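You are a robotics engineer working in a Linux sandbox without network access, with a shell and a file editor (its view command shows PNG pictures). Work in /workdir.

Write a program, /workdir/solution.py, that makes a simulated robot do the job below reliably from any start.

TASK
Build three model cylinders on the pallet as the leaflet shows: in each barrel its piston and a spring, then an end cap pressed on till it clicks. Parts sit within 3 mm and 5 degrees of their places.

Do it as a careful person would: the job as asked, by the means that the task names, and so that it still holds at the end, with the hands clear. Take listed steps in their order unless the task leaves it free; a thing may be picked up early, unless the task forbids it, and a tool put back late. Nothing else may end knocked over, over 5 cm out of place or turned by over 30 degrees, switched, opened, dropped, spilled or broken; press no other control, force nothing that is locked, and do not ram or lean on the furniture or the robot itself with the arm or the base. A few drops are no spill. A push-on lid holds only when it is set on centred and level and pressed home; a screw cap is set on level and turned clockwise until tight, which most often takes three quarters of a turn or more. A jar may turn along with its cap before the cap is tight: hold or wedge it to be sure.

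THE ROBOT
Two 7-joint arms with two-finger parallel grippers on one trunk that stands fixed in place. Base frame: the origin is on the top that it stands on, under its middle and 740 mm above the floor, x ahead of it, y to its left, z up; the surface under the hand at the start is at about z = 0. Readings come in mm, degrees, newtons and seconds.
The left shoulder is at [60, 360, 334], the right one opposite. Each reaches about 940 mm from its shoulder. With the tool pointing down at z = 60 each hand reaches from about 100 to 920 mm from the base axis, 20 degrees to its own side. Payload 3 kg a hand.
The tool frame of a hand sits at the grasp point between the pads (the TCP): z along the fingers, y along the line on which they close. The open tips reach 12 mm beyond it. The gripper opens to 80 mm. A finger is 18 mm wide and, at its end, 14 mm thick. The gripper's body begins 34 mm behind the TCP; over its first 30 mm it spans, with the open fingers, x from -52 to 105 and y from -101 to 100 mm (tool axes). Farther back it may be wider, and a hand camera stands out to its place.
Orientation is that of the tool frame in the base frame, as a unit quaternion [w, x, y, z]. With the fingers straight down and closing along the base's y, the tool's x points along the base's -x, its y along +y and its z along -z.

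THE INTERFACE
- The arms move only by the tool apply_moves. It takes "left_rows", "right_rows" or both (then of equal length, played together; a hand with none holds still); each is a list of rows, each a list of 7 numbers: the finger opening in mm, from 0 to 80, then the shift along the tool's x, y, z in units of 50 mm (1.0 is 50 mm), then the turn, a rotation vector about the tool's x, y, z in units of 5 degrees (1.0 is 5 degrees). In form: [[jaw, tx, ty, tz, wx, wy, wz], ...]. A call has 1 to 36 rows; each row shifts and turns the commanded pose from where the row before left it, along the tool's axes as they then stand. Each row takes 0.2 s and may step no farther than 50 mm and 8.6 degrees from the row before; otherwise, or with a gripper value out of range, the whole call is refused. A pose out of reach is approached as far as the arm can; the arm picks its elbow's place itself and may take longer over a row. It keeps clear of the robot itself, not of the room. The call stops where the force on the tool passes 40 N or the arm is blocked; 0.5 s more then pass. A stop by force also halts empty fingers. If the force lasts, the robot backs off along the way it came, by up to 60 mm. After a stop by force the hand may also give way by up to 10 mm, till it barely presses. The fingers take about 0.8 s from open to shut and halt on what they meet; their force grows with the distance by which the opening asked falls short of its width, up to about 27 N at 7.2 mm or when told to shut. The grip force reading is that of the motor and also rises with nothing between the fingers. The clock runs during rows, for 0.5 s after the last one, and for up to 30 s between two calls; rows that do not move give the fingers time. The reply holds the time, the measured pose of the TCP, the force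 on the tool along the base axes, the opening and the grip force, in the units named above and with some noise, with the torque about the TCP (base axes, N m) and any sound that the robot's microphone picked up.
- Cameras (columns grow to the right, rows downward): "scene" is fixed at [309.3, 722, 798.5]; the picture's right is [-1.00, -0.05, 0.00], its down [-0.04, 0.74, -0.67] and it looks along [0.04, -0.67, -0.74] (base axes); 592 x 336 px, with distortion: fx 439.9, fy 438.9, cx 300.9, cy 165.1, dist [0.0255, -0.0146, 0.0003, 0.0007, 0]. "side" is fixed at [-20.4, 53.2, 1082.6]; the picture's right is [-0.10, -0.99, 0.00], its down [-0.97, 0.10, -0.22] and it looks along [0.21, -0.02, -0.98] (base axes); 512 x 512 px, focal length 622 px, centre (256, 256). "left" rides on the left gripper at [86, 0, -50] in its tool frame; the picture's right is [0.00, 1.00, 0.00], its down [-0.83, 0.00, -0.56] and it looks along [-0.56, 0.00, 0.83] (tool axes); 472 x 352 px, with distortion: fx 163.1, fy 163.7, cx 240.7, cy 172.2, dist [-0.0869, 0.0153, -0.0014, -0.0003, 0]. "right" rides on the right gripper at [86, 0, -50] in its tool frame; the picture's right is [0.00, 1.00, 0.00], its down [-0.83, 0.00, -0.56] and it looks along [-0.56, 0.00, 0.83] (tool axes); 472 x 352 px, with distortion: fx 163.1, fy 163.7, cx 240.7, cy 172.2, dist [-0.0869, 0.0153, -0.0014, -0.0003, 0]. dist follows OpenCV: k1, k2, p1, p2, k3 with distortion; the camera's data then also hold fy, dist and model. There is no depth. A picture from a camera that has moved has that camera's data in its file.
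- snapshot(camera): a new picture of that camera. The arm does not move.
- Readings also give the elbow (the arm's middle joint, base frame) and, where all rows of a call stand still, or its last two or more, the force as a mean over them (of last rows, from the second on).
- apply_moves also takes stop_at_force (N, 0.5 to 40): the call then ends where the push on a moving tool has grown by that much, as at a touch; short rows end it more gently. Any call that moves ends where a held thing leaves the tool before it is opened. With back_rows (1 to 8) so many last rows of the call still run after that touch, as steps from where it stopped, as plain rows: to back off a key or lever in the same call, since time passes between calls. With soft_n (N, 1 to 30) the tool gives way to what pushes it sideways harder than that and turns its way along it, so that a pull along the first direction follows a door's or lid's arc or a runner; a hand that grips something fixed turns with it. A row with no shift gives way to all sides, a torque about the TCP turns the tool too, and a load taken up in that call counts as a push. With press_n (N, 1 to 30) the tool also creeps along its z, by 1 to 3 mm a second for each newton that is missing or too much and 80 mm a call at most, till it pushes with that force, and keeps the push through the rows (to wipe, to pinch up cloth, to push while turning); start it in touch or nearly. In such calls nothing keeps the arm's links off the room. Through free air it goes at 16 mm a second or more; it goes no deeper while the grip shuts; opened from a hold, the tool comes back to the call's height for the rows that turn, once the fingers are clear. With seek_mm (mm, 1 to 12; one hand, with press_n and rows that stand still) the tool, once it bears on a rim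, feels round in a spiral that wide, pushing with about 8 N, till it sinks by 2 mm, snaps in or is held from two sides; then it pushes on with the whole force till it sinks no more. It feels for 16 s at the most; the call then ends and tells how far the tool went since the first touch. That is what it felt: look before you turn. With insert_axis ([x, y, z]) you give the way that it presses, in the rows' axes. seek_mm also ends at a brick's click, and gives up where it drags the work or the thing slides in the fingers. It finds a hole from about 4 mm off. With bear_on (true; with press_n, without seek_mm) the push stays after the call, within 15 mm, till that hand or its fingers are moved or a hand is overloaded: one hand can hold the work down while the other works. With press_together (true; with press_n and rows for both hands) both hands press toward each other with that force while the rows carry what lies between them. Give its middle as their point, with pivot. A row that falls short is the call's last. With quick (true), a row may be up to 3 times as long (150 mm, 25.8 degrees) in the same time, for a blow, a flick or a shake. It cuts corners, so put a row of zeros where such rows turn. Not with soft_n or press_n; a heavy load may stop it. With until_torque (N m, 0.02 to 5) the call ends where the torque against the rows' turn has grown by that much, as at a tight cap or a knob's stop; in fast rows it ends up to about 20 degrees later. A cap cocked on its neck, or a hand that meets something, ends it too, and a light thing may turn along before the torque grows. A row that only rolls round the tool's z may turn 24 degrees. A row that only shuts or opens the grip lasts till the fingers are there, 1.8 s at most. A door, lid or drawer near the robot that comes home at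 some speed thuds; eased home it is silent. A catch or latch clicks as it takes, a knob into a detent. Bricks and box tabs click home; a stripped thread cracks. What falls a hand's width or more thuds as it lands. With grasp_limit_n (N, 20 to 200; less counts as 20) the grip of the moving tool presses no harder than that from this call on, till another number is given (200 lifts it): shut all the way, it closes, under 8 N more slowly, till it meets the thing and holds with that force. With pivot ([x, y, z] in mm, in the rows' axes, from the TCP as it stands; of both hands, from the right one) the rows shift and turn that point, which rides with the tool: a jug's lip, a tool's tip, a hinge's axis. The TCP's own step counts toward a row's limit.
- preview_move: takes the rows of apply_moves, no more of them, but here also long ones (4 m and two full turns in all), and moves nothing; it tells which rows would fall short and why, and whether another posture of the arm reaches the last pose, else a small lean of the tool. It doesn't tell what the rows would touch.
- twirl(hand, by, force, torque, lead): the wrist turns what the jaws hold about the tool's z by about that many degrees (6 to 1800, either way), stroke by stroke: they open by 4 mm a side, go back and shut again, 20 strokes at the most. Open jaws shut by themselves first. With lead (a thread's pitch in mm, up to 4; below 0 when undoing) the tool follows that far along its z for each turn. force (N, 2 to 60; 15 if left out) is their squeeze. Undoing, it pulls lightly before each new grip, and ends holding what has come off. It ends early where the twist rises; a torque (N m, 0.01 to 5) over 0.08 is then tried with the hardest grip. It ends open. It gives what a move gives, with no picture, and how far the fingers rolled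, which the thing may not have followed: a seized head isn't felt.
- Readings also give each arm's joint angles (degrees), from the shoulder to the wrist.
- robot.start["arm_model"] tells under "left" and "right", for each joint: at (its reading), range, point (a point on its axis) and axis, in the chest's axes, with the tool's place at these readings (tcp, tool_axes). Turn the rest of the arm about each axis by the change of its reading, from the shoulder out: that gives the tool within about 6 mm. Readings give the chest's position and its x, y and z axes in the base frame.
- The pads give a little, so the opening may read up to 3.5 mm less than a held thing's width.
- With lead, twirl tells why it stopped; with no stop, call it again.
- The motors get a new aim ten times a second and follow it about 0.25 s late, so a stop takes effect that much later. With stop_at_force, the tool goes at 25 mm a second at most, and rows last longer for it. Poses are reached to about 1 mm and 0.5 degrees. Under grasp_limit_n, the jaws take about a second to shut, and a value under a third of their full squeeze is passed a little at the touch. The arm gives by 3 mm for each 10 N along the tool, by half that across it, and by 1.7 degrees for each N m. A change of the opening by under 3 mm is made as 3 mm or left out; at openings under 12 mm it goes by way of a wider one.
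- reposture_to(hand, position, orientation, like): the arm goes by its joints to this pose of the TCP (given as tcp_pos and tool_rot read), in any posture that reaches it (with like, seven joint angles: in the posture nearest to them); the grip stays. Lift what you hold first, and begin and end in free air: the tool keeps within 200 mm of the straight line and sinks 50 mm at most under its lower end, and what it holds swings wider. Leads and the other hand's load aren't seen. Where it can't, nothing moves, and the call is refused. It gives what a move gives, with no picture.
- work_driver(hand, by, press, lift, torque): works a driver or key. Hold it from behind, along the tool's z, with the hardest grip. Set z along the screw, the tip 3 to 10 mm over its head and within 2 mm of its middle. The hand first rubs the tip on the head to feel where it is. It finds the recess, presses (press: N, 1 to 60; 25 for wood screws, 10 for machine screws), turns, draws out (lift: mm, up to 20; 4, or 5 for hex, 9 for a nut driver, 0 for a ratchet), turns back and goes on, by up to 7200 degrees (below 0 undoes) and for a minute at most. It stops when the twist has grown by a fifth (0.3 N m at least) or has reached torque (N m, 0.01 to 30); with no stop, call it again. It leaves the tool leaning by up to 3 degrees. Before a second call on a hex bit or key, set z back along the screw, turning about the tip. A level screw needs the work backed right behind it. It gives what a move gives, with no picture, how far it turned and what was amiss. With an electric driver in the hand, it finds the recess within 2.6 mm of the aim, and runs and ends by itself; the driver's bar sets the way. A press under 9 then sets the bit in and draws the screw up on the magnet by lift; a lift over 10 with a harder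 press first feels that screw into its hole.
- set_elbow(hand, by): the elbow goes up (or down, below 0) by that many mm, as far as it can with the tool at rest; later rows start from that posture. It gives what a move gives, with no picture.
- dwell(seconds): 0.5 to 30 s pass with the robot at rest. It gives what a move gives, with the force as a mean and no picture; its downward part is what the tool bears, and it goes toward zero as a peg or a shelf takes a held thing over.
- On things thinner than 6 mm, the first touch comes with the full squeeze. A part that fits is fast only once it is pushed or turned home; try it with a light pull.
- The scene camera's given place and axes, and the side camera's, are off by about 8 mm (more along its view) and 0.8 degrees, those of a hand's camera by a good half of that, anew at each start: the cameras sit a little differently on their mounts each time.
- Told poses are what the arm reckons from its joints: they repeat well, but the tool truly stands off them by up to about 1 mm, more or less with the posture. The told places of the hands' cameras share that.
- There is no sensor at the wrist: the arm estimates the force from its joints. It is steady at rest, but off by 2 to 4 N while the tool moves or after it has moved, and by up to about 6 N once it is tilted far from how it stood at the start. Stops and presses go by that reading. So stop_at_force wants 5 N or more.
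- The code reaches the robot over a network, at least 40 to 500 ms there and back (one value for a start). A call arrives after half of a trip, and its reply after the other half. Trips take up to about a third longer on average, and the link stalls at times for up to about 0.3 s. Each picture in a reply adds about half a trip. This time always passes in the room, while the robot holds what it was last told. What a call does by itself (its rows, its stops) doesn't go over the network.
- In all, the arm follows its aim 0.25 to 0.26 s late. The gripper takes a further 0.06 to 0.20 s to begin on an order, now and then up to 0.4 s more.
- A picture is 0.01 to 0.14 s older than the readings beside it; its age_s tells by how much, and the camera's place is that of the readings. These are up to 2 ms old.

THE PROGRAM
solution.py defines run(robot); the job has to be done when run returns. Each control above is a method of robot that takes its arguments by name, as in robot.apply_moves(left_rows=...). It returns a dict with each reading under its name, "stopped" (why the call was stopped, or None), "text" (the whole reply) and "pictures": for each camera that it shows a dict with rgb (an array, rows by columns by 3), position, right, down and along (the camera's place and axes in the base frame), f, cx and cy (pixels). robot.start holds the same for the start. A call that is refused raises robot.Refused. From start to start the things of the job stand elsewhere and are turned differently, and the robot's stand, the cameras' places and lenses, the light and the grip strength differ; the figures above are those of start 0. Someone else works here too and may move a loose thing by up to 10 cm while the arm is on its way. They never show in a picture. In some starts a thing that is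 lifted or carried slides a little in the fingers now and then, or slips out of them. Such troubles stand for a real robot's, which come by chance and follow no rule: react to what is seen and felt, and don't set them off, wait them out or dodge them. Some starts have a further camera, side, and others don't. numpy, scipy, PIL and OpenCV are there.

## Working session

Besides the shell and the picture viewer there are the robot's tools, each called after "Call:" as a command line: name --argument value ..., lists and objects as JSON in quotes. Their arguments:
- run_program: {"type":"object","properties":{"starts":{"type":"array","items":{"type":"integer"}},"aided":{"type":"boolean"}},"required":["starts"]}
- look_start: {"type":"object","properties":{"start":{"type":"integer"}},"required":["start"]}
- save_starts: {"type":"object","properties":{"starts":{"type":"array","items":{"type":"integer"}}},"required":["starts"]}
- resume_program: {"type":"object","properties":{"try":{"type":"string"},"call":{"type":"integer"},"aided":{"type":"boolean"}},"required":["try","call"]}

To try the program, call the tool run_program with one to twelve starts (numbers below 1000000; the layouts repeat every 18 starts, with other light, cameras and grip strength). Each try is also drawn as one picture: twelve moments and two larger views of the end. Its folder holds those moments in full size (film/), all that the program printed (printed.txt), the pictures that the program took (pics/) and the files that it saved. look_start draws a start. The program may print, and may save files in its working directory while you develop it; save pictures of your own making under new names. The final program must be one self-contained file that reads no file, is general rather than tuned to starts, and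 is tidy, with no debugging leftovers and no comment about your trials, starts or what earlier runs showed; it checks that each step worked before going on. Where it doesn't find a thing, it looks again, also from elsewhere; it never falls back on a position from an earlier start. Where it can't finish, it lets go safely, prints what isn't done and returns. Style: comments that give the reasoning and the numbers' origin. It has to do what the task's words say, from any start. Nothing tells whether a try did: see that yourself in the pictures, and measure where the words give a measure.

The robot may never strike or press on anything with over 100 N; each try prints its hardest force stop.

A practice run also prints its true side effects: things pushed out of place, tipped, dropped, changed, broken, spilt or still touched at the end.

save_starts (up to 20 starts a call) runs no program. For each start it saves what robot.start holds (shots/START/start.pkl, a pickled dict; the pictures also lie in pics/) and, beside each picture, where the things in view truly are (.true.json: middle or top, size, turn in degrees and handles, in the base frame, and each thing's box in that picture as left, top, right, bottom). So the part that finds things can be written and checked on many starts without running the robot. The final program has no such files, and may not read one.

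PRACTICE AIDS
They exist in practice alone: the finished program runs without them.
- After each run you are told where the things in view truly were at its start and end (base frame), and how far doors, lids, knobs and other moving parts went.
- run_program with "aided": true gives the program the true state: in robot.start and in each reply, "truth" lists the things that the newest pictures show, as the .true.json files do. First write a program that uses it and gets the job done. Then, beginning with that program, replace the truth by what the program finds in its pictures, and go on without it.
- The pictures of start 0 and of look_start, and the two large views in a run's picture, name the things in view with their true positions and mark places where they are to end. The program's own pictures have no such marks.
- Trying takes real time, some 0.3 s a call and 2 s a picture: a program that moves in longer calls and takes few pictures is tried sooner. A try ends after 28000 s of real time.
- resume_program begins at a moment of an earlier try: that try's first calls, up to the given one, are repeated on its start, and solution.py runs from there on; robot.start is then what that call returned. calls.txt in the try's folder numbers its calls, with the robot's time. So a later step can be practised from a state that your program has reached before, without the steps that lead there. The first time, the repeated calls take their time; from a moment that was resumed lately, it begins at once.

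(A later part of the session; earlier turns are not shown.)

```bash
cd /workdir && cat src/20_vision.py
```

```text
# --------------------------------------------------------------------------
# Pictures
# --------------------------------------------------------------------------
#
# Things are found by their edges, since glare and the hand's own shadow
# change colours a lot. An outline is an array (n, 2, 3) of short strokes,
# each from a point on an edge to another a little way along it.

def blurred(image, sigma):
    return cv2.GaussianBlur(image, (0, 0), sigma)


def sample(image, pixels):
    """The image's values at an array (..., 2) of places between its pixels."""
    places = pixels.reshape(-1, 2).astype(np.float32)
    count = len(places)
    # OpenCV wants a map of under 32767 rows and columns.
    places = np.resize(places, (count // 256 + 1, 256, 2))
    values = cv2.remap(image, places, None, cv2.INTER_LINEAR)
    values = values.reshape(-1, *image.shape[2:])[:count]
    return values.reshape(*pixels.shape[:-1], *image.shape[2:])


class View:
    """A picture from a hand's camera.

    The camera sits a few mm and up to a degree off its told place. The arm's
    `lens_fix` holds that error: a shift and a turn in the camera's axes.
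    """

    def __init__(self, picture, arm):
        self.arm, self.tool_pos, self.tool_rot = arm, arm.pos, arm.rot
        self.told_pos = np.array(picture["position"], float)
        self.told_rot = np.array([picture[axis] for axis in ("right", "down", "along")]).T
        self.focal = np.array([picture["f"], picture.get("fy", picture["f"])])
        self.centre = np.array([picture["cx"], picture["cy"]])
        self.dist = np.array(picture.get("dist", np.zeros(5)), float)
        self.rgb = picture["rgb"].astype(np.float32)
        self.usable = np.zeros(self.rgb.shape[:2], np.uint8)
        self.usable[3:-3, 3:-3] = 1
        for low, high in hand_boxes(arm.read("grip_width"))[SEEN_BOXES]:
            corners = np.array(list(product(*zip(low, high))))
            self.mask(corners @ self.tool_rot.T + self.tool_pos)

    def camera(self, fix=None):
        fix = self.arm.lens_fix if fix is None else fix
        return self.told_pos + self.told_rot @ fix[:3], self.told_rot @ turn_by(fix[3:])

    @property
    def eye(self):
        return self.camera()[0]

    def project(self, points, fix=None):
        """The pixels of points (..., 3); those behind the camera land outside."""
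        eye, rot = self.camera(fix)
        x, y, depth = np.moveaxis((points - eye) @ rot, -1, 0)
        # Beyond the picture's corners the lens formula folds back on itself.
        depth = np.maximum(depth, np.hypot(x, y) / 2.6 + 1e-6)
        x, y = x / depth, y / depth
        k1, k2, p1, p2, k3 = self.dist
        r2 = x * x + y * y
        gain = 1 + r2 * (k1 + r2 * (k2 + r2 * k3)) + 2 * (p1 * y + p2 * x)
        return np.stack([x * gain + p2 * r2, y * gain + p1 * r2], -1) * self.focal + self.centre

    def on_plane(self, pixels, height):
        """Where the rays of pixels (n, 2) meet a level plane."""
        eye, rot = self.camera()
        ideal = (pixels - self.centre) / self.focal
        ideal = cv2.undistortPoints(ideal[:, None], np.eye(3), self.dist)[:, 0]
        rays = np.c_[ideal, np.ones(len(ideal))] @ rot.T
        return eye + rays * (height - eye[2]) / np.minimum(rays[:, 2:], -1e-3)

    def mask(self, corners):
        """Leave out the part of the picture that a convex thing hides."""
        # The lens bends straight edges, so points along them are needed too.
        points = np.linspace(corners[:, None], corners, 12).reshape(-1, 3)
        hull = cv2.convexHull(self.project(points).round().astype(np.int32))
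        cv2.fillConvexPoly(self.usable, hull, 0)

    def without(self, points):
        """A twin of this view in which a convex thing is masked."""
        twin = copy(self)
        twin.usable = self.usable.copy()
        twin.mask(points)
        return twin

    def shows(self, pixels):
        return sample(self.usable, pixels) > 0

    @cached_property
    def grain(self):
        """Per pixel, how clear an edge is there and twice its direction, as a vector.

        Dividing by the contrast nearby makes faint and strong edges count
        alike, and keeps sharp what the lens has blurred.
        """
        tone = blurred(np.log(self.rgb + 30), 0.6)
        dx, dy = (cv2.Sobel(tone, -1, *order, scale=1 / 8) for order in ((1, 0), (0, 1)))
        xx, yy, xy = ((a * b).sum(2) for a, b in ((dx, dx), (dy, dy), (dx, dy)))
        noise = 12 * np.median(xx + yy) + 0.02 ** 2
        return np.dstack([xx - yy, 2 * xy]) / (blurred(xx + yy, 2) + noise)[..., None]

    def agreement(self, strokes, shifts, blur):
        """For each shift of the outline: its summed edge score, and the strokes in sight."""
        along = unit(np.diff(self.project(strokes), axis=1)[:, 0] + 1e-9)
        wanted = -np.c_[along[:, 0] ** 2 - along[:, 1] ** 2, 2 * along[:, 0] * along[:, 1]]
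        pixels = self.project(strokes[:, 0] + shifts[:, None])
        if blur not in self.soft:
            self.soft[blur] = blurred(self.grain, blur)
        shown = self.shows(pixels)
        return ((sample(self.soft[blur], pixels) * wanted).sum(2) * shown).sum(1), shown.sum(1)

    @cached_property
    def soft(self):
        return {}

    @cached_property
    def smooth(self):
        return blurred(self.rgb, 0.6)

    def edges(self, strokes, reach):
        """For strokes in pixels: the normal, the way along it to an edge, and a weight."""
        start, along = strokes[:, 0], unit(strokes[:, 1] - strokes[:, 0] + 1e-9)
        normal = along[:, ::-1] * [1, -1]
        steps = np.arange(-reach - 1, reach + 1.01, 0.5)
        across = start[:, None] + steps[:, None] * normal[:, None]
        profile = sum(sample(self.smooth, across + aside * along[:, None])
                      for aside in (-1, 0, 1)) / 3
        slope = np.linalg.norm(profile[:, 2:] - profile[:, :-2], axis=2)
        before, here, after, steps = slope[:, :-2], slope[:, 1:-1], slope[:, 2:], steps[2:-2]
        # A near edge wins over one that is twice as strong but far.
        merit = ((here >= before) & (here > after)) * np.sqrt(here) * np.exp(-(steps / reach) ** 2)
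        best = np.arange(len(start)), merit.argmax(1)
        bend = np.minimum(before - 2 * here + after, -1e-6)
        way = (steps + 0.25 * (before - after) / bend)[best]
        # Sensor noise gives slopes of up to about 3 grey levels a pixel.
        weight = np.clip((here[best] - 3) / 10, 0, 1) * (merit[best] > 0)
        weight *= self.shows(start) & self.shows(start + way[:, None] * normal)
        return normal, np.where(weight > 0, way, 0), weight


def best_shift(views, outline_for, shifts, blur):
    """(score, shift) for the shift that lays an outline best on the pictures' edges."""
    total, count = np.sum([view.agreement(outline_for(view), shifts, blur) for view in views], 0)
    # A few strokes alone, at a picture's border, can agree by chance.
    scores = total / (count + 15)
    return scores.max(), shifts[scores.argmax()]


def refine(views, pixels_for, spread, reaches):
    """The parameters that put outlines on edges, and the share of strokes that fit.

    `pixels_for(view, parameters)` gives the strokes in pixels. The parameters
    start at zero, and `spread` tells how far each is expected to be off.
    """
    spread = np.asarray(spread, float)
    scaled = np.zeros(len(spread))
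    for reach in reaches:
        rates, ways, weights, shown = [], [], [], 0
        for view in views:
            strokes = pixels_for(view, scaled * spread)
            normal, way, weight = view.edges(strokes, reach)
            nudged = [pixels_for(view, (scaled + nudge) * spread)[:, 0] - strokes[:, 0]
                      for nudge in 0.01 * np.eye(len(spread))]
            rates.append((nudged * normal).sum(2).T / 0.01)
            ways.append(way)
            weights.append(weight)
            shown += view.shows(strokes[:, 0]).sum()
        rates, ways, weights = (np.concatenate(each) for each in (rates, ways, weights))
        step = np.zeros(len(spread))
        for _ in range(5):
            # Neighbouring strokes err together, so each counts as good to 1 px only.
            trust = weights / (1 + ((ways - rates @ step) / (reach / 4)) ** 2)
            step = np.linalg.solve((rates.T * trust) @ rates + np.eye(len(spread)),
                                   rates.T @ (trust * ways) - scaled)
        scaled += step
    fitting = (np.abs(ways - rates @ step) < 0.8) & (weights > 0.2)
    return scaled * spread, fitting.sum() / max(shown, 1)


def line_strokes(start, end, spacing):
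    start, end = np.array(start, float), np.array(end, float)
    points = lattice(start, end - start, spacing=spacing)
    return np.stack([points, points + 0.5 * unit(end - start)], 1)


def ring_strokes(part, radius, height, count):
    points, out = part.ring(radius, height, count)
    return np.stack([points, points + 0.5 * np.cross(part.axis, out)], 1)


def square(half, step):
    """Level shifts of up to `half` in x and y."""
    steps = np.arange(-half, half + step / 2, step)
    return np.array(list(product(steps, steps, [0.0])))


# --------------------------------------------------------------------------
# Finding the pallet and the leaflet
# --------------------------------------------------------------------------

def pallet_outline():
    """The edges of the pallet's top in its own frame: sides, strip and pockets."""
    x, y = PALLET_HALF
    lines = [((side * x, -62), (side * x, 62)) for side in (-1, 1)]
    lines += [((-38, side * y), (38, side * y)) for side in (-1, 1)]
    lines += [((edge, -21), (edge, 21)) for edge in STRIP_X]
    strokes = [line_strokes((*a, PALLET_TOP), (*b, PALLET_TOP), 4) for a, b in lines]
    for x, y in product((-29, 29), (-53, 53)):
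        pocket = Part("cap", np.array([x, y, PALLET_TOP]))
        strokes.append(ring_strokes(pocket, POCKET_RADIUS, 0, 32))
    return np.vstack(strokes)


def strips(view):
    """A pallet Frame for each way to read an orange bar in the picture as its strip."""
    red, green, blue = np.moveaxis(view.smooth + 1, 2, 0)
    table = np.median((view.smooth + 1)[view.usable > 0], axis=0)
    orange = ((green / red < 0.78 * table[1] / table[0]) & (green / red > 0.3)
              & (blue / green < 0.9 * table[2] / table[1]) & (red > 50) & (view.usable > 0))
    count, labels = cv2.connectedComponents(orange.astype(np.uint8))
    for label in range(1, count):
        pixels = np.argwhere(labels == label)[:, ::-1]
        if len(pixels) > 25:
            points = view.on_plane(pixels, PALLET_TOP)[:, :2].astype(np.float32)
            middle, sides, angle = cv2.minAreaRect(points)
            if 38 < max(sides) < 60 and min(sides) < 16:
                for yaw in angle + 90 * (sides[0] > sides[1]) + np.array([0, 180]):
                    origin = flat(middle) - turn_by(UP * yaw) @ [np.mean(STRIP_X), 0, 0]
                    yield Frame(origin, wrapped(yaw))


def align(views, outline, frame, half, step, turns, blur):
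    """(score, Frame) for the best place of an outline near the given one."""
    tried = []
    for yaw in frame.yaw + np.array(turns):
        strokes = Frame(frame.origin, yaw).place(outline)
        score, shift = best_shift(views, lambda _: strokes, square(half, step), blur)
        tried.append((score, Frame(frame.origin + shift, yaw)))
    return max(tried, key=lambda entry: entry[0])


def find_pallet(views):
    """The pallet's Frame to a few mm, or None. The leaflet shows strips too,
    but no pallet's edges stand round them."""
    outline = pallet_outline()[::2]
    tried = [align([view], outline, frame, 6, 2, range(-6, 7, 3), 1.0)
             for view in views for frame in strips(view)]
    tried.sort(key=lambda entry: -entry[0])
    good = [frame for score, frame in tried if score > 0.5 * tried[0][0]]
    if not good or tried[0][0] < 0.3:
        return None
    alike = [frame for frame in good if np.linalg.norm(frame.origin - good[0].origin) < 30]
    return Frame(np.mean([frame.origin for frame in alike], 0), good[0].yaw)


def fit_camera(views, pallet):
    """(lens_fix, pallet Frame, share of edges that fit) from views of the pallet.

    The pallet stays put while the hand turns and tilts round it, so what
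    moves from picture to picture is the camera's error.
    """
    outline = pallet_outline()

    def moved(by):
        return Frame(pallet.origin + [*by[6:8], 0], pallet.yaw + by[8])

    # Each picture is first matched alone, since at the start they disagree
    # by more than the distance between neighbouring edges.
    matches = [align([view], outline[::2], pallet, 21, 3, (-3, 0, 3), 2.0)[1] for view in views]
    start = least_squares(
        lambda by: np.concatenate([by[:6] / [5, 5, 5, 0.5, 0.5, 0.5] * 3] + [
            (view.project(moved(by).place(outline[::8, 0]), by[:6])
             - view.project(match.place(outline[::8, 0]))).ravel()
            for view, match in zip(views, matches)]),
        np.zeros(9), loss="soft_l1", f_scale=2).x

    def pixels_for(view, by):
        return view.project(moved(start + by).place(outline), (start + by)[:6])

    by, share = refine(views, pixels_for, [8, 8, 8, 1, 1, 1, 10, 10, 3], (7, 5, 3.5, 2.5, 2, 2))
    return (start + by)[:6], moved(start + by), share


def find_leaflet(views):
    """The leaflet's Frame: first the line of its front edge, then its place along it."""
    front = line_strokes((0, -LEAFLET_HALF, 0), (0, LEAFLET_HALF, 0), 14)
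    slopes = [line_strokes((0, y, 0), LEAFLET_RIDGE * 0.6 + (0, y, 0), 10)
              for y in (-LEAFLET_HALF, LEAFLET_HALF)]
    # The printed face begins 3 mm behind the board's foremost corner.
    outline = np.vstack([front, *slopes]) + [3, 0, 0]
    across = line_strokes((0, -450, 0), (0, 450, 0), 14)
    # The table's own rear edge lies farther off than 660 mm.
    forward = np.arange(300, 660, 3)[:, None] * [1.0, 0, 0]
    lines = [(*best_shift(views, lambda _: across @ turn_by(UP * yaw).T, forward, 1.5), yaw)
             for yaw in np.arange(-45, 45.1, 1.5)]
    _, origin, yaw = max(lines, key=lambda entry: entry[0])
    sideways = np.arange(-450, 450, 3)[:, None] * turn_by(UP * yaw)[:, 1]
    _, shift = best_shift(views, lambda _: Frame(origin, yaw).place(outline), sideways, 1.5)
    score, frame = align(views, outline, Frame(origin + shift, yaw), 8, 2, (-2, -1, 0, 1, 2), 1.0)
    return frame if score > 0.35 else None


# --------------------------------------------------------------------------
# Finding parts
# --------------------------------------------------------------------------

# Typical colours under any of the lights, as logarithms of the ratio of the
# part's red, green and blue to those of the table beside it.
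TINTS = {
    "red barrel": (-0.25, -1.15, -1.05), "black barrel": (-1.4, -1.3, -1.15),
    "silver barrel": (0.0, 0.05, 0.2), "brass piston": (-0.3, -0.4, -1.1),
    "nylon piston": (0.0, 0.05, 0.15), "spring": (-0.6, -0.55, -0.45),
    "cap": (-1.35, -0.5, 0.25),
}

# Edge scores: a part's own outline gets 0.65 to 1.3 from afar and 0.4 or more
# from close by, a wrong outline up to 0.5, the bare table under 0.2.
FOUND = 0.52
STILL_THERE = 0.3


def part_outline(part, eye, spacing):
    """The rims and flanks that can be seen from `eye`."""
    stack = part.shape.stack
    strokes = [ring_strokes(part, radius, height, int(2 * np.pi * radius / spacing) + 4)
               for radius, height in part.shape.rims]
    aside = np.cross(part.axis, eye - part.foot)
    distance = np.linalg.norm(aside)
    for (radius, bottom, top), side in product(stack, (-1, 1)):
        if distance > 2 * radius + 20 and top - bottom > 3:
            # A flank is where the line of sight grazes the cylinder.
            near = radius / distance
            flank = part.foot + near * (np.cross(aside, part.axis) * near
                                        + side * np.sqrt(1 - near ** 2) * aside)
            slant = np.linalg.norm(eye - part.foot) / distance
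            strokes.append(line_strokes(flank + part.axis * (bottom + 1),
                                        flank + part.axis * (top - 1), spacing * slant))
    strokes = np.vstack(strokes)
    # A stroke is hidden if its ray to the eye runs 0.6 mm deep through the part.
    rays = strokes[:, :1] + unit(eye - strokes[:, :1]) * np.arange(2.5, 50, 1.5)[:, None]
    height = (rays - part.foot) @ part.axis
    off_axis = np.linalg.norm(np.cross(rays - part.foot, part.axis), axis=-1)
    inside = [(off_axis < radius - 0.6) & (bottom + 0.6 < height) & (height < top - 0.6)
              for radius, bottom, top in stack]
    return strokes[~np.any(inside, axis=(0, 2))]


def tint(views, part):
    """The colour where the part would be, in the terms of TINTS; None if unseen."""
    core = np.vstack([part.ring((radius + part.shape.bore) / 2, height, 8)[0]
                      for radius, bottom, top in part.shape.stack
                      for height in (top - 1, (bottom + top) / 2)])
    beside = Part(part.kind, flat(part.middle) + UP * part.lowest).ring(36, 0, 24)[0]
    tints = []
    for view in views:
        pixels = [view.project(points) for points in (core, beside)]
        colours = [sample(view.rgb, each)[view.shows(each)] for each in pixels]
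        if min(map(len, colours)) >= 8:
            inner, outer = (np.median(np.log(each + 10), axis=0) for each in colours)
            tints.append(inner - outer)
    return np.median(tints, axis=0) if tints else None


def fit_part(views, part, spread, axes=np.eye(3)):
    """The part, shifted along and turned about `axes` to lie on the edges."""
    outlines = {view: part_outline(part, view.eye, 1.5) for view in views}

    def motion(by):
        rot = turn_by(axes @ by[3:])
        return rot, part.middle + axes @ by[:3] - rot @ part.middle

    def pixels_for(view, by):
        rot, shift = motion(by)
        return view.project(outlines[view] @ rot.T + shift)

    return part.moved(*motion(refine(views, pixels_for, spread, (3, 2, 2))[0]))


def resting_spread(part):
    """How far a part at rest may be off: an upright one only sideways."""
    return [3, 3, 0.1, 0, 0, 0] if abs(part.axis[2]) > 0.99 else [3, 3, 1, 3, 3, 10]


def fallen_axes(shape):
    """The ways that a part can rest other than on its foot."""
    # A piston's rod slopes down from the disc's edge to its own end.
    slope = (12.3 - 5) / 36 if shape is PISTON else 0
    axes = [unit(turn_by(UP * yaw) @ [1, 0, -slope])
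            for yaw in range(0, 180 if shape is SPRING else 360, 15)]
    return axes + [-UP] * (shape in (BARREL, CAP))


def identify(views, spot, kinds, axes_for):
    """(merit, Part) for the likeliest of the kinds at rest within 15 mm of the spot."""
    views = [view for view in views if view.shows(view.project(spot + 10 * UP))]
    best = (0.0, None)
    for shape in dict.fromkeys(SHAPE_OF[kind] for kind in kinds if views):
        alike = [kind for kind in kinds if SHAPE_OF[kind] is shape]
        tried = []
        for axis in axes_for(shape):
            part = Part(alike[0], spot, axis)
            part.foot = part.foot + spot - flat(part.middle) - UP * part.lowest
            score, shift = best_shift(views, lambda view: part_outline(part, view.eye, 4),
                                      square(15, 2), 0.8)
            tried.append((score, part.foot + shift, axis))
        score, foot, axis = max(tried, key=lambda entry: entry[0])
        colour = tint(views, Part(alike[0], foot, axis)) if score > best[0] else None
        for kind in alike * (colour is not None):
            # Shadow and glare change the brightness more than the hue.
            miss = colour - TINTS[kind]
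            merit = score - 0.8 * np.sum((miss - 0.7 * miss.mean()) ** 2)
            if merit > best[0]:
                best = (merit, Part(kind, foot, axis))
    return best


def busy_spots(views, room):
    """Places on the free table where nearly every picture shows edges.

    A thing covers its own place from all sides, and others from some only.
    """
    places = np.stack(np.meshgrid(np.arange(-60, 680, 3.0), np.arange(-660, 660, 3.0), 8.0), -1)
    places = places[:, :, 0]
    seen = []
    for view in views:
        pixels = view.project(places)
        busy = sample(blurred(np.linalg.norm(view.grain, axis=2), 2.5), pixels)
        seen.append(np.where(view.shows(pixels), busy, np.inf))
    count = np.isfinite(seen).sum(0)
    fused = np.take_along_axis(np.sort(seen, axis=0), count[None] // 4, 0)[0]
    fused = blurred(np.where(count > 0, fused, 0).astype(np.float32), 1.5)
    peaks = places[(fused == ndimage.maximum_filter(fused, 9)) & (fused > 0.25)]
    taken = np.vstack([room.fixtures, room.robot - [0, 0, 0, 25]])
    return [flat(spot) for spot in peaks
            if (np.linalg.norm(taken[:, :3] - spot, axis=1) - taken[:, 3]).min() > 3]


def pallet_spots(pallet):
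    """Places where a dropped part may rest on the pallet's top or its plate."""
    top = lattice((-42, -66, PALLET_TOP), (84, 0, 0), (0, 132, 0), spacing=30)
    ledges = lattice((-40, -88, PLATE_TOP), (80, 0, 0), (0, 176, 0), spacing=30)
    return list(pallet.place(np.vstack([top, ledges[np.abs(ledges[:, 1]) > 80]])))


def find_parts(views, room):
    """The loose parts. What doesn't stand on the table is sought only if missing."""
    for view in views:
        view.mask(room.leaflet.place(LEAFLET_CORNERS))
    on_table = [view.without(room.pallet.place(PALLET_CORNERS)) for view in views]
    spots = busy_spots(on_table, room)
    found = []
    for seen, places, axes_for in (
            (on_table, spots, lambda shape: [UP]),
            (on_table, spots, fallen_axes),
            (views, pallet_spots(room.pallet), lambda shape: [UP, *fallen_axes(shape)])):
        kinds = list(room.missing(found)) if found else list(SHAPE_OF)
        readings = [identify(seen, spot, kinds, axes_for) for spot in places
                    if all(np.linalg.norm(flat(spot - part.middle)) > 22 for part in found)]
        for merit, part in sorted(readings, key=lambda entry: -entry[0]):
            if (merit > FOUND and [each.kind for each in found].count(part.kind) < KIT[part.kind]
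                    and all(np.linalg.norm(part.middle - other.middle) > 18
                            for other in found + room.built())):
                found.append(fit_part(seen, part, resting_spread(part)))
                found[-1].merit = merit
    return found


def sight_part(views, part):
    """The part as close pictures show it, or None if it isn't in the last one.

    If it has moved, the earlier pictures are out of date.
    """
    score, shift = best_shift(views[-1:], lambda view: part_outline(part, view.eye, 1.5),
                              square(10, 1), 1.0)
    if score < STILL_THERE:
        return None
    if np.linalg.norm(shift) > 2.5:
        views = views[-1:]
    return fit_part(views, part.moved(np.eye(3), shift), resting_spread(part))


def sight_held(view, held):
    """The held part in the tool frame, as the picture shows it.

    One picture can't tell a shift toward the camera's side from one along
    the fingers, so a slide is taken to be downward, as weight would make it.
    The pads centre the part; what it seems off between them is the camera's
    error, which is kept, because it is in the sighting of the target too.
    """
    part = held.moved(view.tool_rot, view.tool_pos)
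    drops = np.arange(-8, 12.1, 0.5)[:, None] * -UP
    _, shift = best_shift([view], lambda _: part_outline(part, view.eye, 1.5), drops, 1.0)
    axes = np.array([np.cross(view.tool_rot[:, 1], UP), view.tool_rot[:, 1], UP]).T
    seen = fit_part([view], part.moved(np.eye(3), shift), [0.05, 1, 2, 0, 3, 0], axes)
    moved = seen.middle - part.middle
    # The fit itself scatters by up to 1.5 mm and 4 degrees.
    if abs(moved[2]) < 1.5 and seen.axis @ part.axis > np.cos(np.radians(4)):
        seen = part.moved(np.eye(3), axes[:, 1] * (moved @ axes[:, 1]))
    return seen.moved(view.tool_rot.T, -view.tool_rot.T @ view.tool_pos)


def sight_pocket(view, pallet, site):
    """The middle of an empty pocket, from its rim and the pallet's edges near it."""
    outline = pallet_outline()
    near = np.linalg.norm(outline[:, 0, :2] - site.offset, axis=1) < 50
    strokes = pallet.place(outline[near])
    shift, _ = refine([view], lambda view, by: view.project(strokes + flat(by)), [1, 1], (3, 2, 2))
    return pallet.place([*site.offset, 0]) + flat(shift)


def shows_top(view, part):
    """Whether the part's uppermost rims are seen where it was put."""
    rims = [ring_strokes(part, radius, height, 24) for radius, height in part.shape.rims
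            if height > part.height - 2]
    shows_top.score = best_shift([view], lambda _: np.vstack(rims), square(2, 0.5), 0.8)[0]
    return shows_top.score > STILL_THERE
```

```bash
cd /workdir && cat src/30_arm.py src/40_room.py
```

```text
# --------------------------------------------------------------------------
# One arm
# --------------------------------------------------------------------------

CAMERA_AT = np.array([86.0, 0.0, -50.0])    # tool frame, as documented
ROWS_PER_CALL = 36
ROW_TURN = 8.0                              # a row may turn 8.6 degrees


def tip_depth(pitch):
    """How far the lowest corner of a finger (18 wide, 12 long) is under the TCP."""
    angle = np.radians(pitch)
    return 12 * np.cos(angle) + 9 * abs(np.sin(angle))


def aimed(camera, yaw, pitch):
    """The tool pose that puts the hand's camera at the given point."""
    pose = Pose(np.asarray(camera, float), yaw, pitch)
    return pose.shifted(-pose.rot @ CAMERA_AT)


class Arm:
    """Moves one arm, and knows which poses it can take with ease."""

    def __init__(self, robot, name):
        self.robot, self.name = robot, name
        self.side = 1 if name == "left" else -1
        self.reply = robot.start
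        self.jaw = float(np.clip(self.read("grip_width"), 0, 80))
        self.held = None                # a Part in the tool frame
        self.lens_fix = np.zeros(6)     # see View
        self.pallet = None              # the pallet's Frame as this arm reckons
        self.parked = False
        model = robot.start["arm_model"][name]
        self.model = {key: np.array(value, float) for key, value in model.items()}
        self.chest = np.array(robot.start["chest position"], float)
        self.shoulder = self.chest + self.model["point"][1]

    def read(self, what):
        return self.reply[f"{self.name}_{what}"]

    @property
    def pos(self):
        return np.array(self.read("tcp_pos"), float)

    @property
    def rot(self):
        return Rotation.from_quat(np.roll(self.read("tool_rot"), -1)).as_matrix()

    @property
    def pose(self):
        rot = self.rot
        # The last joint tells which turn of the yaw the hand is in.
        wound = self.azimuth(self.pos) + self.side * self.read("joint angles")[6]
        yaw = wound + wrapped(bearing(rot[:, 1]) - 90 - wound)
        return Pose(self.pos, yaw, np.degrees(np.arctan2(rot[2, 0], -rot[2, 2])))

    def azimuth(self, point):
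        return bearing(point - self.shoulder)

    def radius(self, point):
        return np.linalg.norm(flat(point - self.shoulder))

    def windings(self, yaw, point):
        """The turns of this yaw that the last joint (-209 to 119) allows there."""
        return [turn for turn in wrapped(yaw) + np.array([-360, 0, 360])
                if -195 <= self.side * (turn - self.azimuth(point)) <= 105]

    # ---- kinematics

    def chain(self, angles):
        """The joints' points and axes, and the tool's place and axes."""
        rot, shift, points, axes = np.eye(3), self.chest, [], []
        for point, axis, by in zip(self.model["point"], self.model["axis"],
                                   angles - self.model["at"]):
            points.append(rot @ point + shift)
            axes.append(rot @ unit(axis))
            turn = turn_by(axes[-1] * by)
            rot, shift = turn @ rot, turn @ (shift - points[-1]) + points[-1]
        return (np.array(points), np.array(axes), rot @ self.model["tcp"] + shift,
                rot @ self.model["tool_axes"].T)

    def posture(self, pose):
        """Joint angles and points for the pose with the elbow up, or None."""
        goal = pose.rot
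        azimuth = self.azimuth(pose.backed(200).pos)
        angles = np.array([-self.side * azimuth, 20, 0, 130, 0, 40,
                           self.side * (pose.yaw - azimuth)])
        free = [0, 1, 3, 4, 5, 6]       # joint 3 at zero keeps the elbow up
        for _ in range(40):
            points, axes, pos, rot = self.chain(angles)
            # 300 mm weigh as much as a radian.
            miss = np.r_[(pose.pos - pos) / 300, np.radians(turn_of(goal @ rot.T))]
            if np.linalg.norm(miss) < 0.005:
                return angles, points
            rates = np.c_[np.cross(axes, pos - points) / 300, axes][free]
            step = rates @ np.linalg.solve(rates.T @ rates + 0.001 * np.eye(6), miss)
            angles[free] += np.degrees(step) / max(1, np.abs(step).max() / 0.4)
        return None

    def strain(self, angles):
        """0 for an easy posture, 1 and more where a joint is nearly at its end.

        Near an end the arm swings its elbow out or flips its wrist, and then
        its links are no longer where they were planned to be. Joint 4 counts
        as straight at 30 degrees, and joint 5 as flipping at 110.
        """
        low, high = self.model["range"].T.copy()
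        low[3], low[4], high[4] = 30, -110, 110
        room = np.minimum(angles - low, high - angles).min()
        return max(0.0, (14 - room) / 10)

    # ---- commands

    def rows(self, poses):
        pos, rot, rows = self.pos, self.rot, []
        for pose in poses:
            rows.append([self.jaw, *(rot.T @ (pose.pos - pos) / 50),
                         *(turn_of(rot.T @ pose.rot) / 5)])
            pos, rot = pose.pos, pose.rot
        return [[float(value) for value in row] for row in rows]

    def play(self, rows, **options):
        """Play rows; True unless something stopped them."""
        for first in range(0, len(rows), ROWS_PER_CALL):
            batch = {f"{self.name}_rows": rows[first:first + ROWS_PER_CALL]}
            self.reply = self.robot.apply_moves(**batch, **options)
            if self.reply["stopped"]:
                return False
        return True

    def follow(self, path, step=40.0):
        """Go through the poses; True if the last one was reached."""
        poses, last = [], self.pose
        for pose in path:
            poses += subdivided([last, pose], step, ROW_TURN)
            last = pose
        self.parked = False
        done = self.play(self.rows(poses))
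        return done and np.linalg.norm(self.pos - last.pos) < 5

    def allows(self, path):
        """Whether the robot's own check passes the path."""
        poses = subdivided([self.pose, *path], 200, 45)[:ROWS_PER_CALL]
        reply = self.robot.preview_move(**{f"{self.name}_rows": self.rows(poses)})
        return "fall short" not in reply["text"]

    def slide(self, shifts, step, **options):
        """Shift the tool by each of `shifts` in turn, without turning it."""
        rows = []
        for shift in shifts:
            count = max(1, int(np.ceil(np.linalg.norm(shift) / step)))
            move = self.rot.T @ shift / count / 50
            rows += [[self.jaw, *map(float, move), 0.0, 0.0, 0.0]] * count
        return self.play(rows, **options)

    def open_to(self, width):
        self.jaw = float(width)
        self.slide([np.zeros(3)], 1)

    def line_up(self, goal):
        """Bring the TCP within 0.3 mm of the upright line through `goal`.

        Joint friction swallows small steps, and leaves an error that depends
        on the way the arm last went. So each correction is made on a short
        way up, and ends going down, as the insertion will.
        """
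        for _ in range(4):
            miss = goal - self.pos
            if np.linalg.norm(miss[:2]) < 0.3:
                return True
            if not self.slide([miss + 6 * UP, -6 * UP, np.zeros(3)], 6):
                return False
        return True

    def holds(self):
        """The pads give, so a held part reads up to 3.5 mm under its width."""
        return -4.5 < self.read("grip_width") - self.held.shape.width < 1.5

    def carried(self):
        """The held part in the base frame."""
        return self.held.moved(self.rot, self.pos)

    def take(self, part):
        """Note the part, given in the base frame, as being in the hand."""
        self.held = part.moved(self.rot.T, -self.rot.T @ self.pos)

    def placing(self, foot, yaw, pitch):
        """The pose that puts the held part's foot at the given point."""
        pose = Pose(foot, yaw, pitch)
        return pose.shifted(-pose.rot @ self.held.foot)

    def look(self):
        picture = self.robot.snapshot(camera=self.name)["pictures"][self.name]
        return View(picture, self)


# --------------------------------------------------------------------------
# Keeping clear of things
# --------------------------------------------------------------------------

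CLEAR = 4.0         # least room between the hand and anything else
ROOMY = 15.0        # more room than this is no better


def hand_boxes(jaw):
    """Boxes (low corner, high corner) in the tool frame that hold the hand.

    The documented span, x -52 to 105 and y +-101, is filled only by a narrow
    plug and the camera; the body between them is 66 mm thick, and 50 mm at
    its ends. The fingers bend outward above their pads.
    """
    half = jaw / 2
    boxes = [((-33, -69, -130), (33, 69, -34)),         # body
             ((-25, -102, -130), (25, 102, -34)),
             ((-52, -18, -130), (0, 18, -45)),          # plug
             ((0, -22, -110), (88, 22, -40)),           # camera
             ((0, -22, -110), (106, 22, -56)),
             ((0, -22, -110), (118, 22, -68)),
             ((-50, -50, -260), (50, 50, -100))]        # wrist
    for inner, outer, width, back, front in ((half, half + 14, 9, -7, 12),
                                             (half, half + 27, 11, -34, -7)):
        boxes += [((-width, inner, back), (width, outer, front)),
                  ((-width, -outer, back), (width, -inner, front))]
    return np.array(boxes, float)


SEEN_BOXES = [0, 1, 7, 8, 9, 10]    # those that the hand's camera sees


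def balls(points, radius):
    return np.c_[points, np.full(len(points), float(radius))]


def lattice(corner, *sides, spacing):
    """Points that fill the parallelogram or box spanned by `sides`."""
    shares = [np.linspace(0, 1, int(np.linalg.norm(side) / spacing) + 2)
              for side in sides]
    return np.array(corner) + np.array(list(product(*shares))) @ np.array(sides)


def pallet_balls(pallet):
    """The block's top, and the flat plate, 100 x 200 mm, that it is bolted to."""
    x, y = PALLET_HALF - 3
    top = lattice((-x, -y, PALLET_TOP - 3), (2 * x, 0, 0), (0, 2 * y, 0), spacing=7)
    plate = lattice((-48, -98, PLATE_TOP - 4), (96, 0, 0), (0, 196, 0), spacing=7)
    return balls(pallet.place(np.vstack([top, plate])), 4)


def leaflet_balls(leaflet):
    """Its two slopes, with 4 mm to spare for the doubt about where it stands."""
    width = np.array([0, 2 * LEAFLET_HALF, 0])
    inset = np.array([5, -LEAFLET_HALF, 0])
    front = lattice(inset, width, LEAFLET_RIDGE, spacing=12)
    rear = lattice(LEAFLET_REAR - width / 2, width, LEAFLET_RIDGE - LEAFLET_REAR,
                   spacing=12)
    return balls(leaflet.place(np.vstack([front, rear])), 9)


def robot_balls(arms):
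    """The arms' feet and the post between them, grown by the berth that the
    robot keeps from itself, so that few plans fail its own check."""
    found = [(0, 0, 0, 62), (30, 0, 98, 52), (55, 0, 98, 48), (0, 0, 60, 52)]
    found += [(0, 0, z, 60) for z in range(100, 400, 30)]
    for arm in arms:
        x, y, _ = arm.shoulder
        found += [(x, y, z, 96) for z in (0, 20)]
        found += [(x, y, z, 84) for z in range(50, 400, 25)]
    return np.array(found, float)


def clearance(pose, jaw, obstacles, held=None):
    """The room between the hand, with what it holds, and the obstacles (balls).

    The table is allowed as near as 2 mm, which grasps of low parts need.
    """
    boxes = hand_boxes(jaw)
    if held is not None:
        hull = held.hull()
        boxes = np.vstack([boxes, [[hull.min(0), hull.max(0)]]])
    middle, half = boxes.mean(1), (boxes[:, 1] - boxes[:, 0]) / 2
    rot = pose.rot
    lowest = pose.pos[2] + middle @ rot[2] - half @ np.abs(rot[2])
    if lowest[:len(boxes) - (held is not None)].min() < 2:
        return 0.0
    local = (obstacles[:, :3] - pose.pos) @ rot
    spare = obstacles[:, 3:] + ROOMY
    near = ((local > boxes[:, 0].min(0) - spare)
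            & (local < boxes[:, 1].max(0) + spare)).all(1)
    gaps = np.maximum(np.abs(local[near, None] - middle) - half, 0)
    gaps = np.linalg.norm(gaps, axis=2) - obstacles[near, 3:]
    return gaps.min(initial=ROOMY)


class Room:
    """What stands on the table, and how an arm gets past it."""

    def __init__(self, arms):
        self.robot = robot_balls(arms)
        self.pallet = self.leaflet = None
        self.fixtures = np.zeros((0, 4))
        self.loose = []
        self.sites = [Site(*entry) for entry in PLAN]

    def furnish(self, pallet, leaflet):
        self.pallet, self.leaflet = pallet, leaflet
        self.fixtures = np.vstack([pallet_balls(pallet), leaflet_balls(leaflet)])

    def built(self):
        return [part for site in self.sites for part in site.parts]

    def missing(self, loose):
        """The kinds of the kit that are neither built in nor among these parts."""
        return KIT - Counter(part.kind for part in loose + self.built())

    def obstacles(self, but=()):
        hulls = [balls(part.hull(), 1.5) for part in self.loose + self.built()
                 if part not in but]
        return np.vstack([self.robot, self.fixtures, *hulls])

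    def strain(self, arm, pose):
        """The arm's strain at the pose; infinite if its wrist would hit something."""
        found = arm.posture(pose)
        if found is None:
            return np.inf
        angles, points = found
        elbow, wrist, flange = points[3], points[5], points[6]
        # The links near the wrist are up to 130 mm thick.
        for point in (wrist, (wrist + flange) / 2, wrist + (elbow - wrist) / 3):
            gaps = np.linalg.norm(self.fixtures[:, :3] - point, axis=1)
            if min(point[2], gaps.min(initial=np.inf)) < 85:
                return np.inf
        return arm.strain(angles)

    def is_free(self, arm, path):
        """Whether the hand has room all along. It may start with less, if
        that doesn't shrink on the first leg."""
        obstacles = self.obstacles()
        at_start = clearance(path[0], arm.jaw, obstacles, arm.held)
        return all(clearance(pose, arm.jaw, obstacles, arm.held) >= least
                   for leg, least in ((path[:2], min(CLEAR, max(at_start - 1, 0.5))),
                                      (path[1:], CLEAR))
                   for pose in subdivided(leg, 15, 8))

    def routes(self, arm, goal):
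        """Free paths to the goal: straight, or up, round the shoulder and down.

        Going round the shoulder keeps the joints between their values at the
        two ends. The lowest height carries a piston 10 mm over the cylinders,
        the highest over the leaflet. An end that lies between the robot's
        feet is left or entered from the front.
        """
        start = arm.pose
        near = np.linalg.norm(start.pos - goal.pos) < 130 and abs(start.yaw - goal.yaw) < 30
        if near and min(start.pos[2], goal.pos[2]) > 55 and self.is_free(arm, [start, goal]):
            yield [goal]
        for height, fronts in product((150, 200, 260, 330), ((0, 0), (110, 0), (0, 110))):
            up, down = (self.risen(pose, height) for pose in (start, goal))
            first, last = (pose.shifted([front, 0, 0]) for pose, front in zip((up, down), fronts))
            arc = []
            for share in np.linspace(0, 1, 5):
                pose = first.toward(last, share)
                radius, azimuth = (
                    measure(first.pos) * (1 - share) + measure(last.pos) * share
                    for measure in (arm.radius, arm.azimuth))
                pos = flat(arm.shoulder) + turn_by(UP * azimuth) @ [radius, 0, pose.pos[2]]
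                arc.append(pose._replace(pos=pos))
            path = [up, *arc, down, goal]
            if (self.is_free(arm, [start, *path])
                    and max(self.strain(arm, pose) for pose in arc[1:]) < 1.2):
                yield path

    @staticmethod
    def risen(pose, height):
        """The pose, drawn back along the fingers to at least that height."""
        rise = max(0.0, height - pose.pos[2])
        back = min(rise / np.cos(np.radians(pose.pitch)), 80)
        return pose.backed(back).at_height(pose.pos[2] + rise)
```

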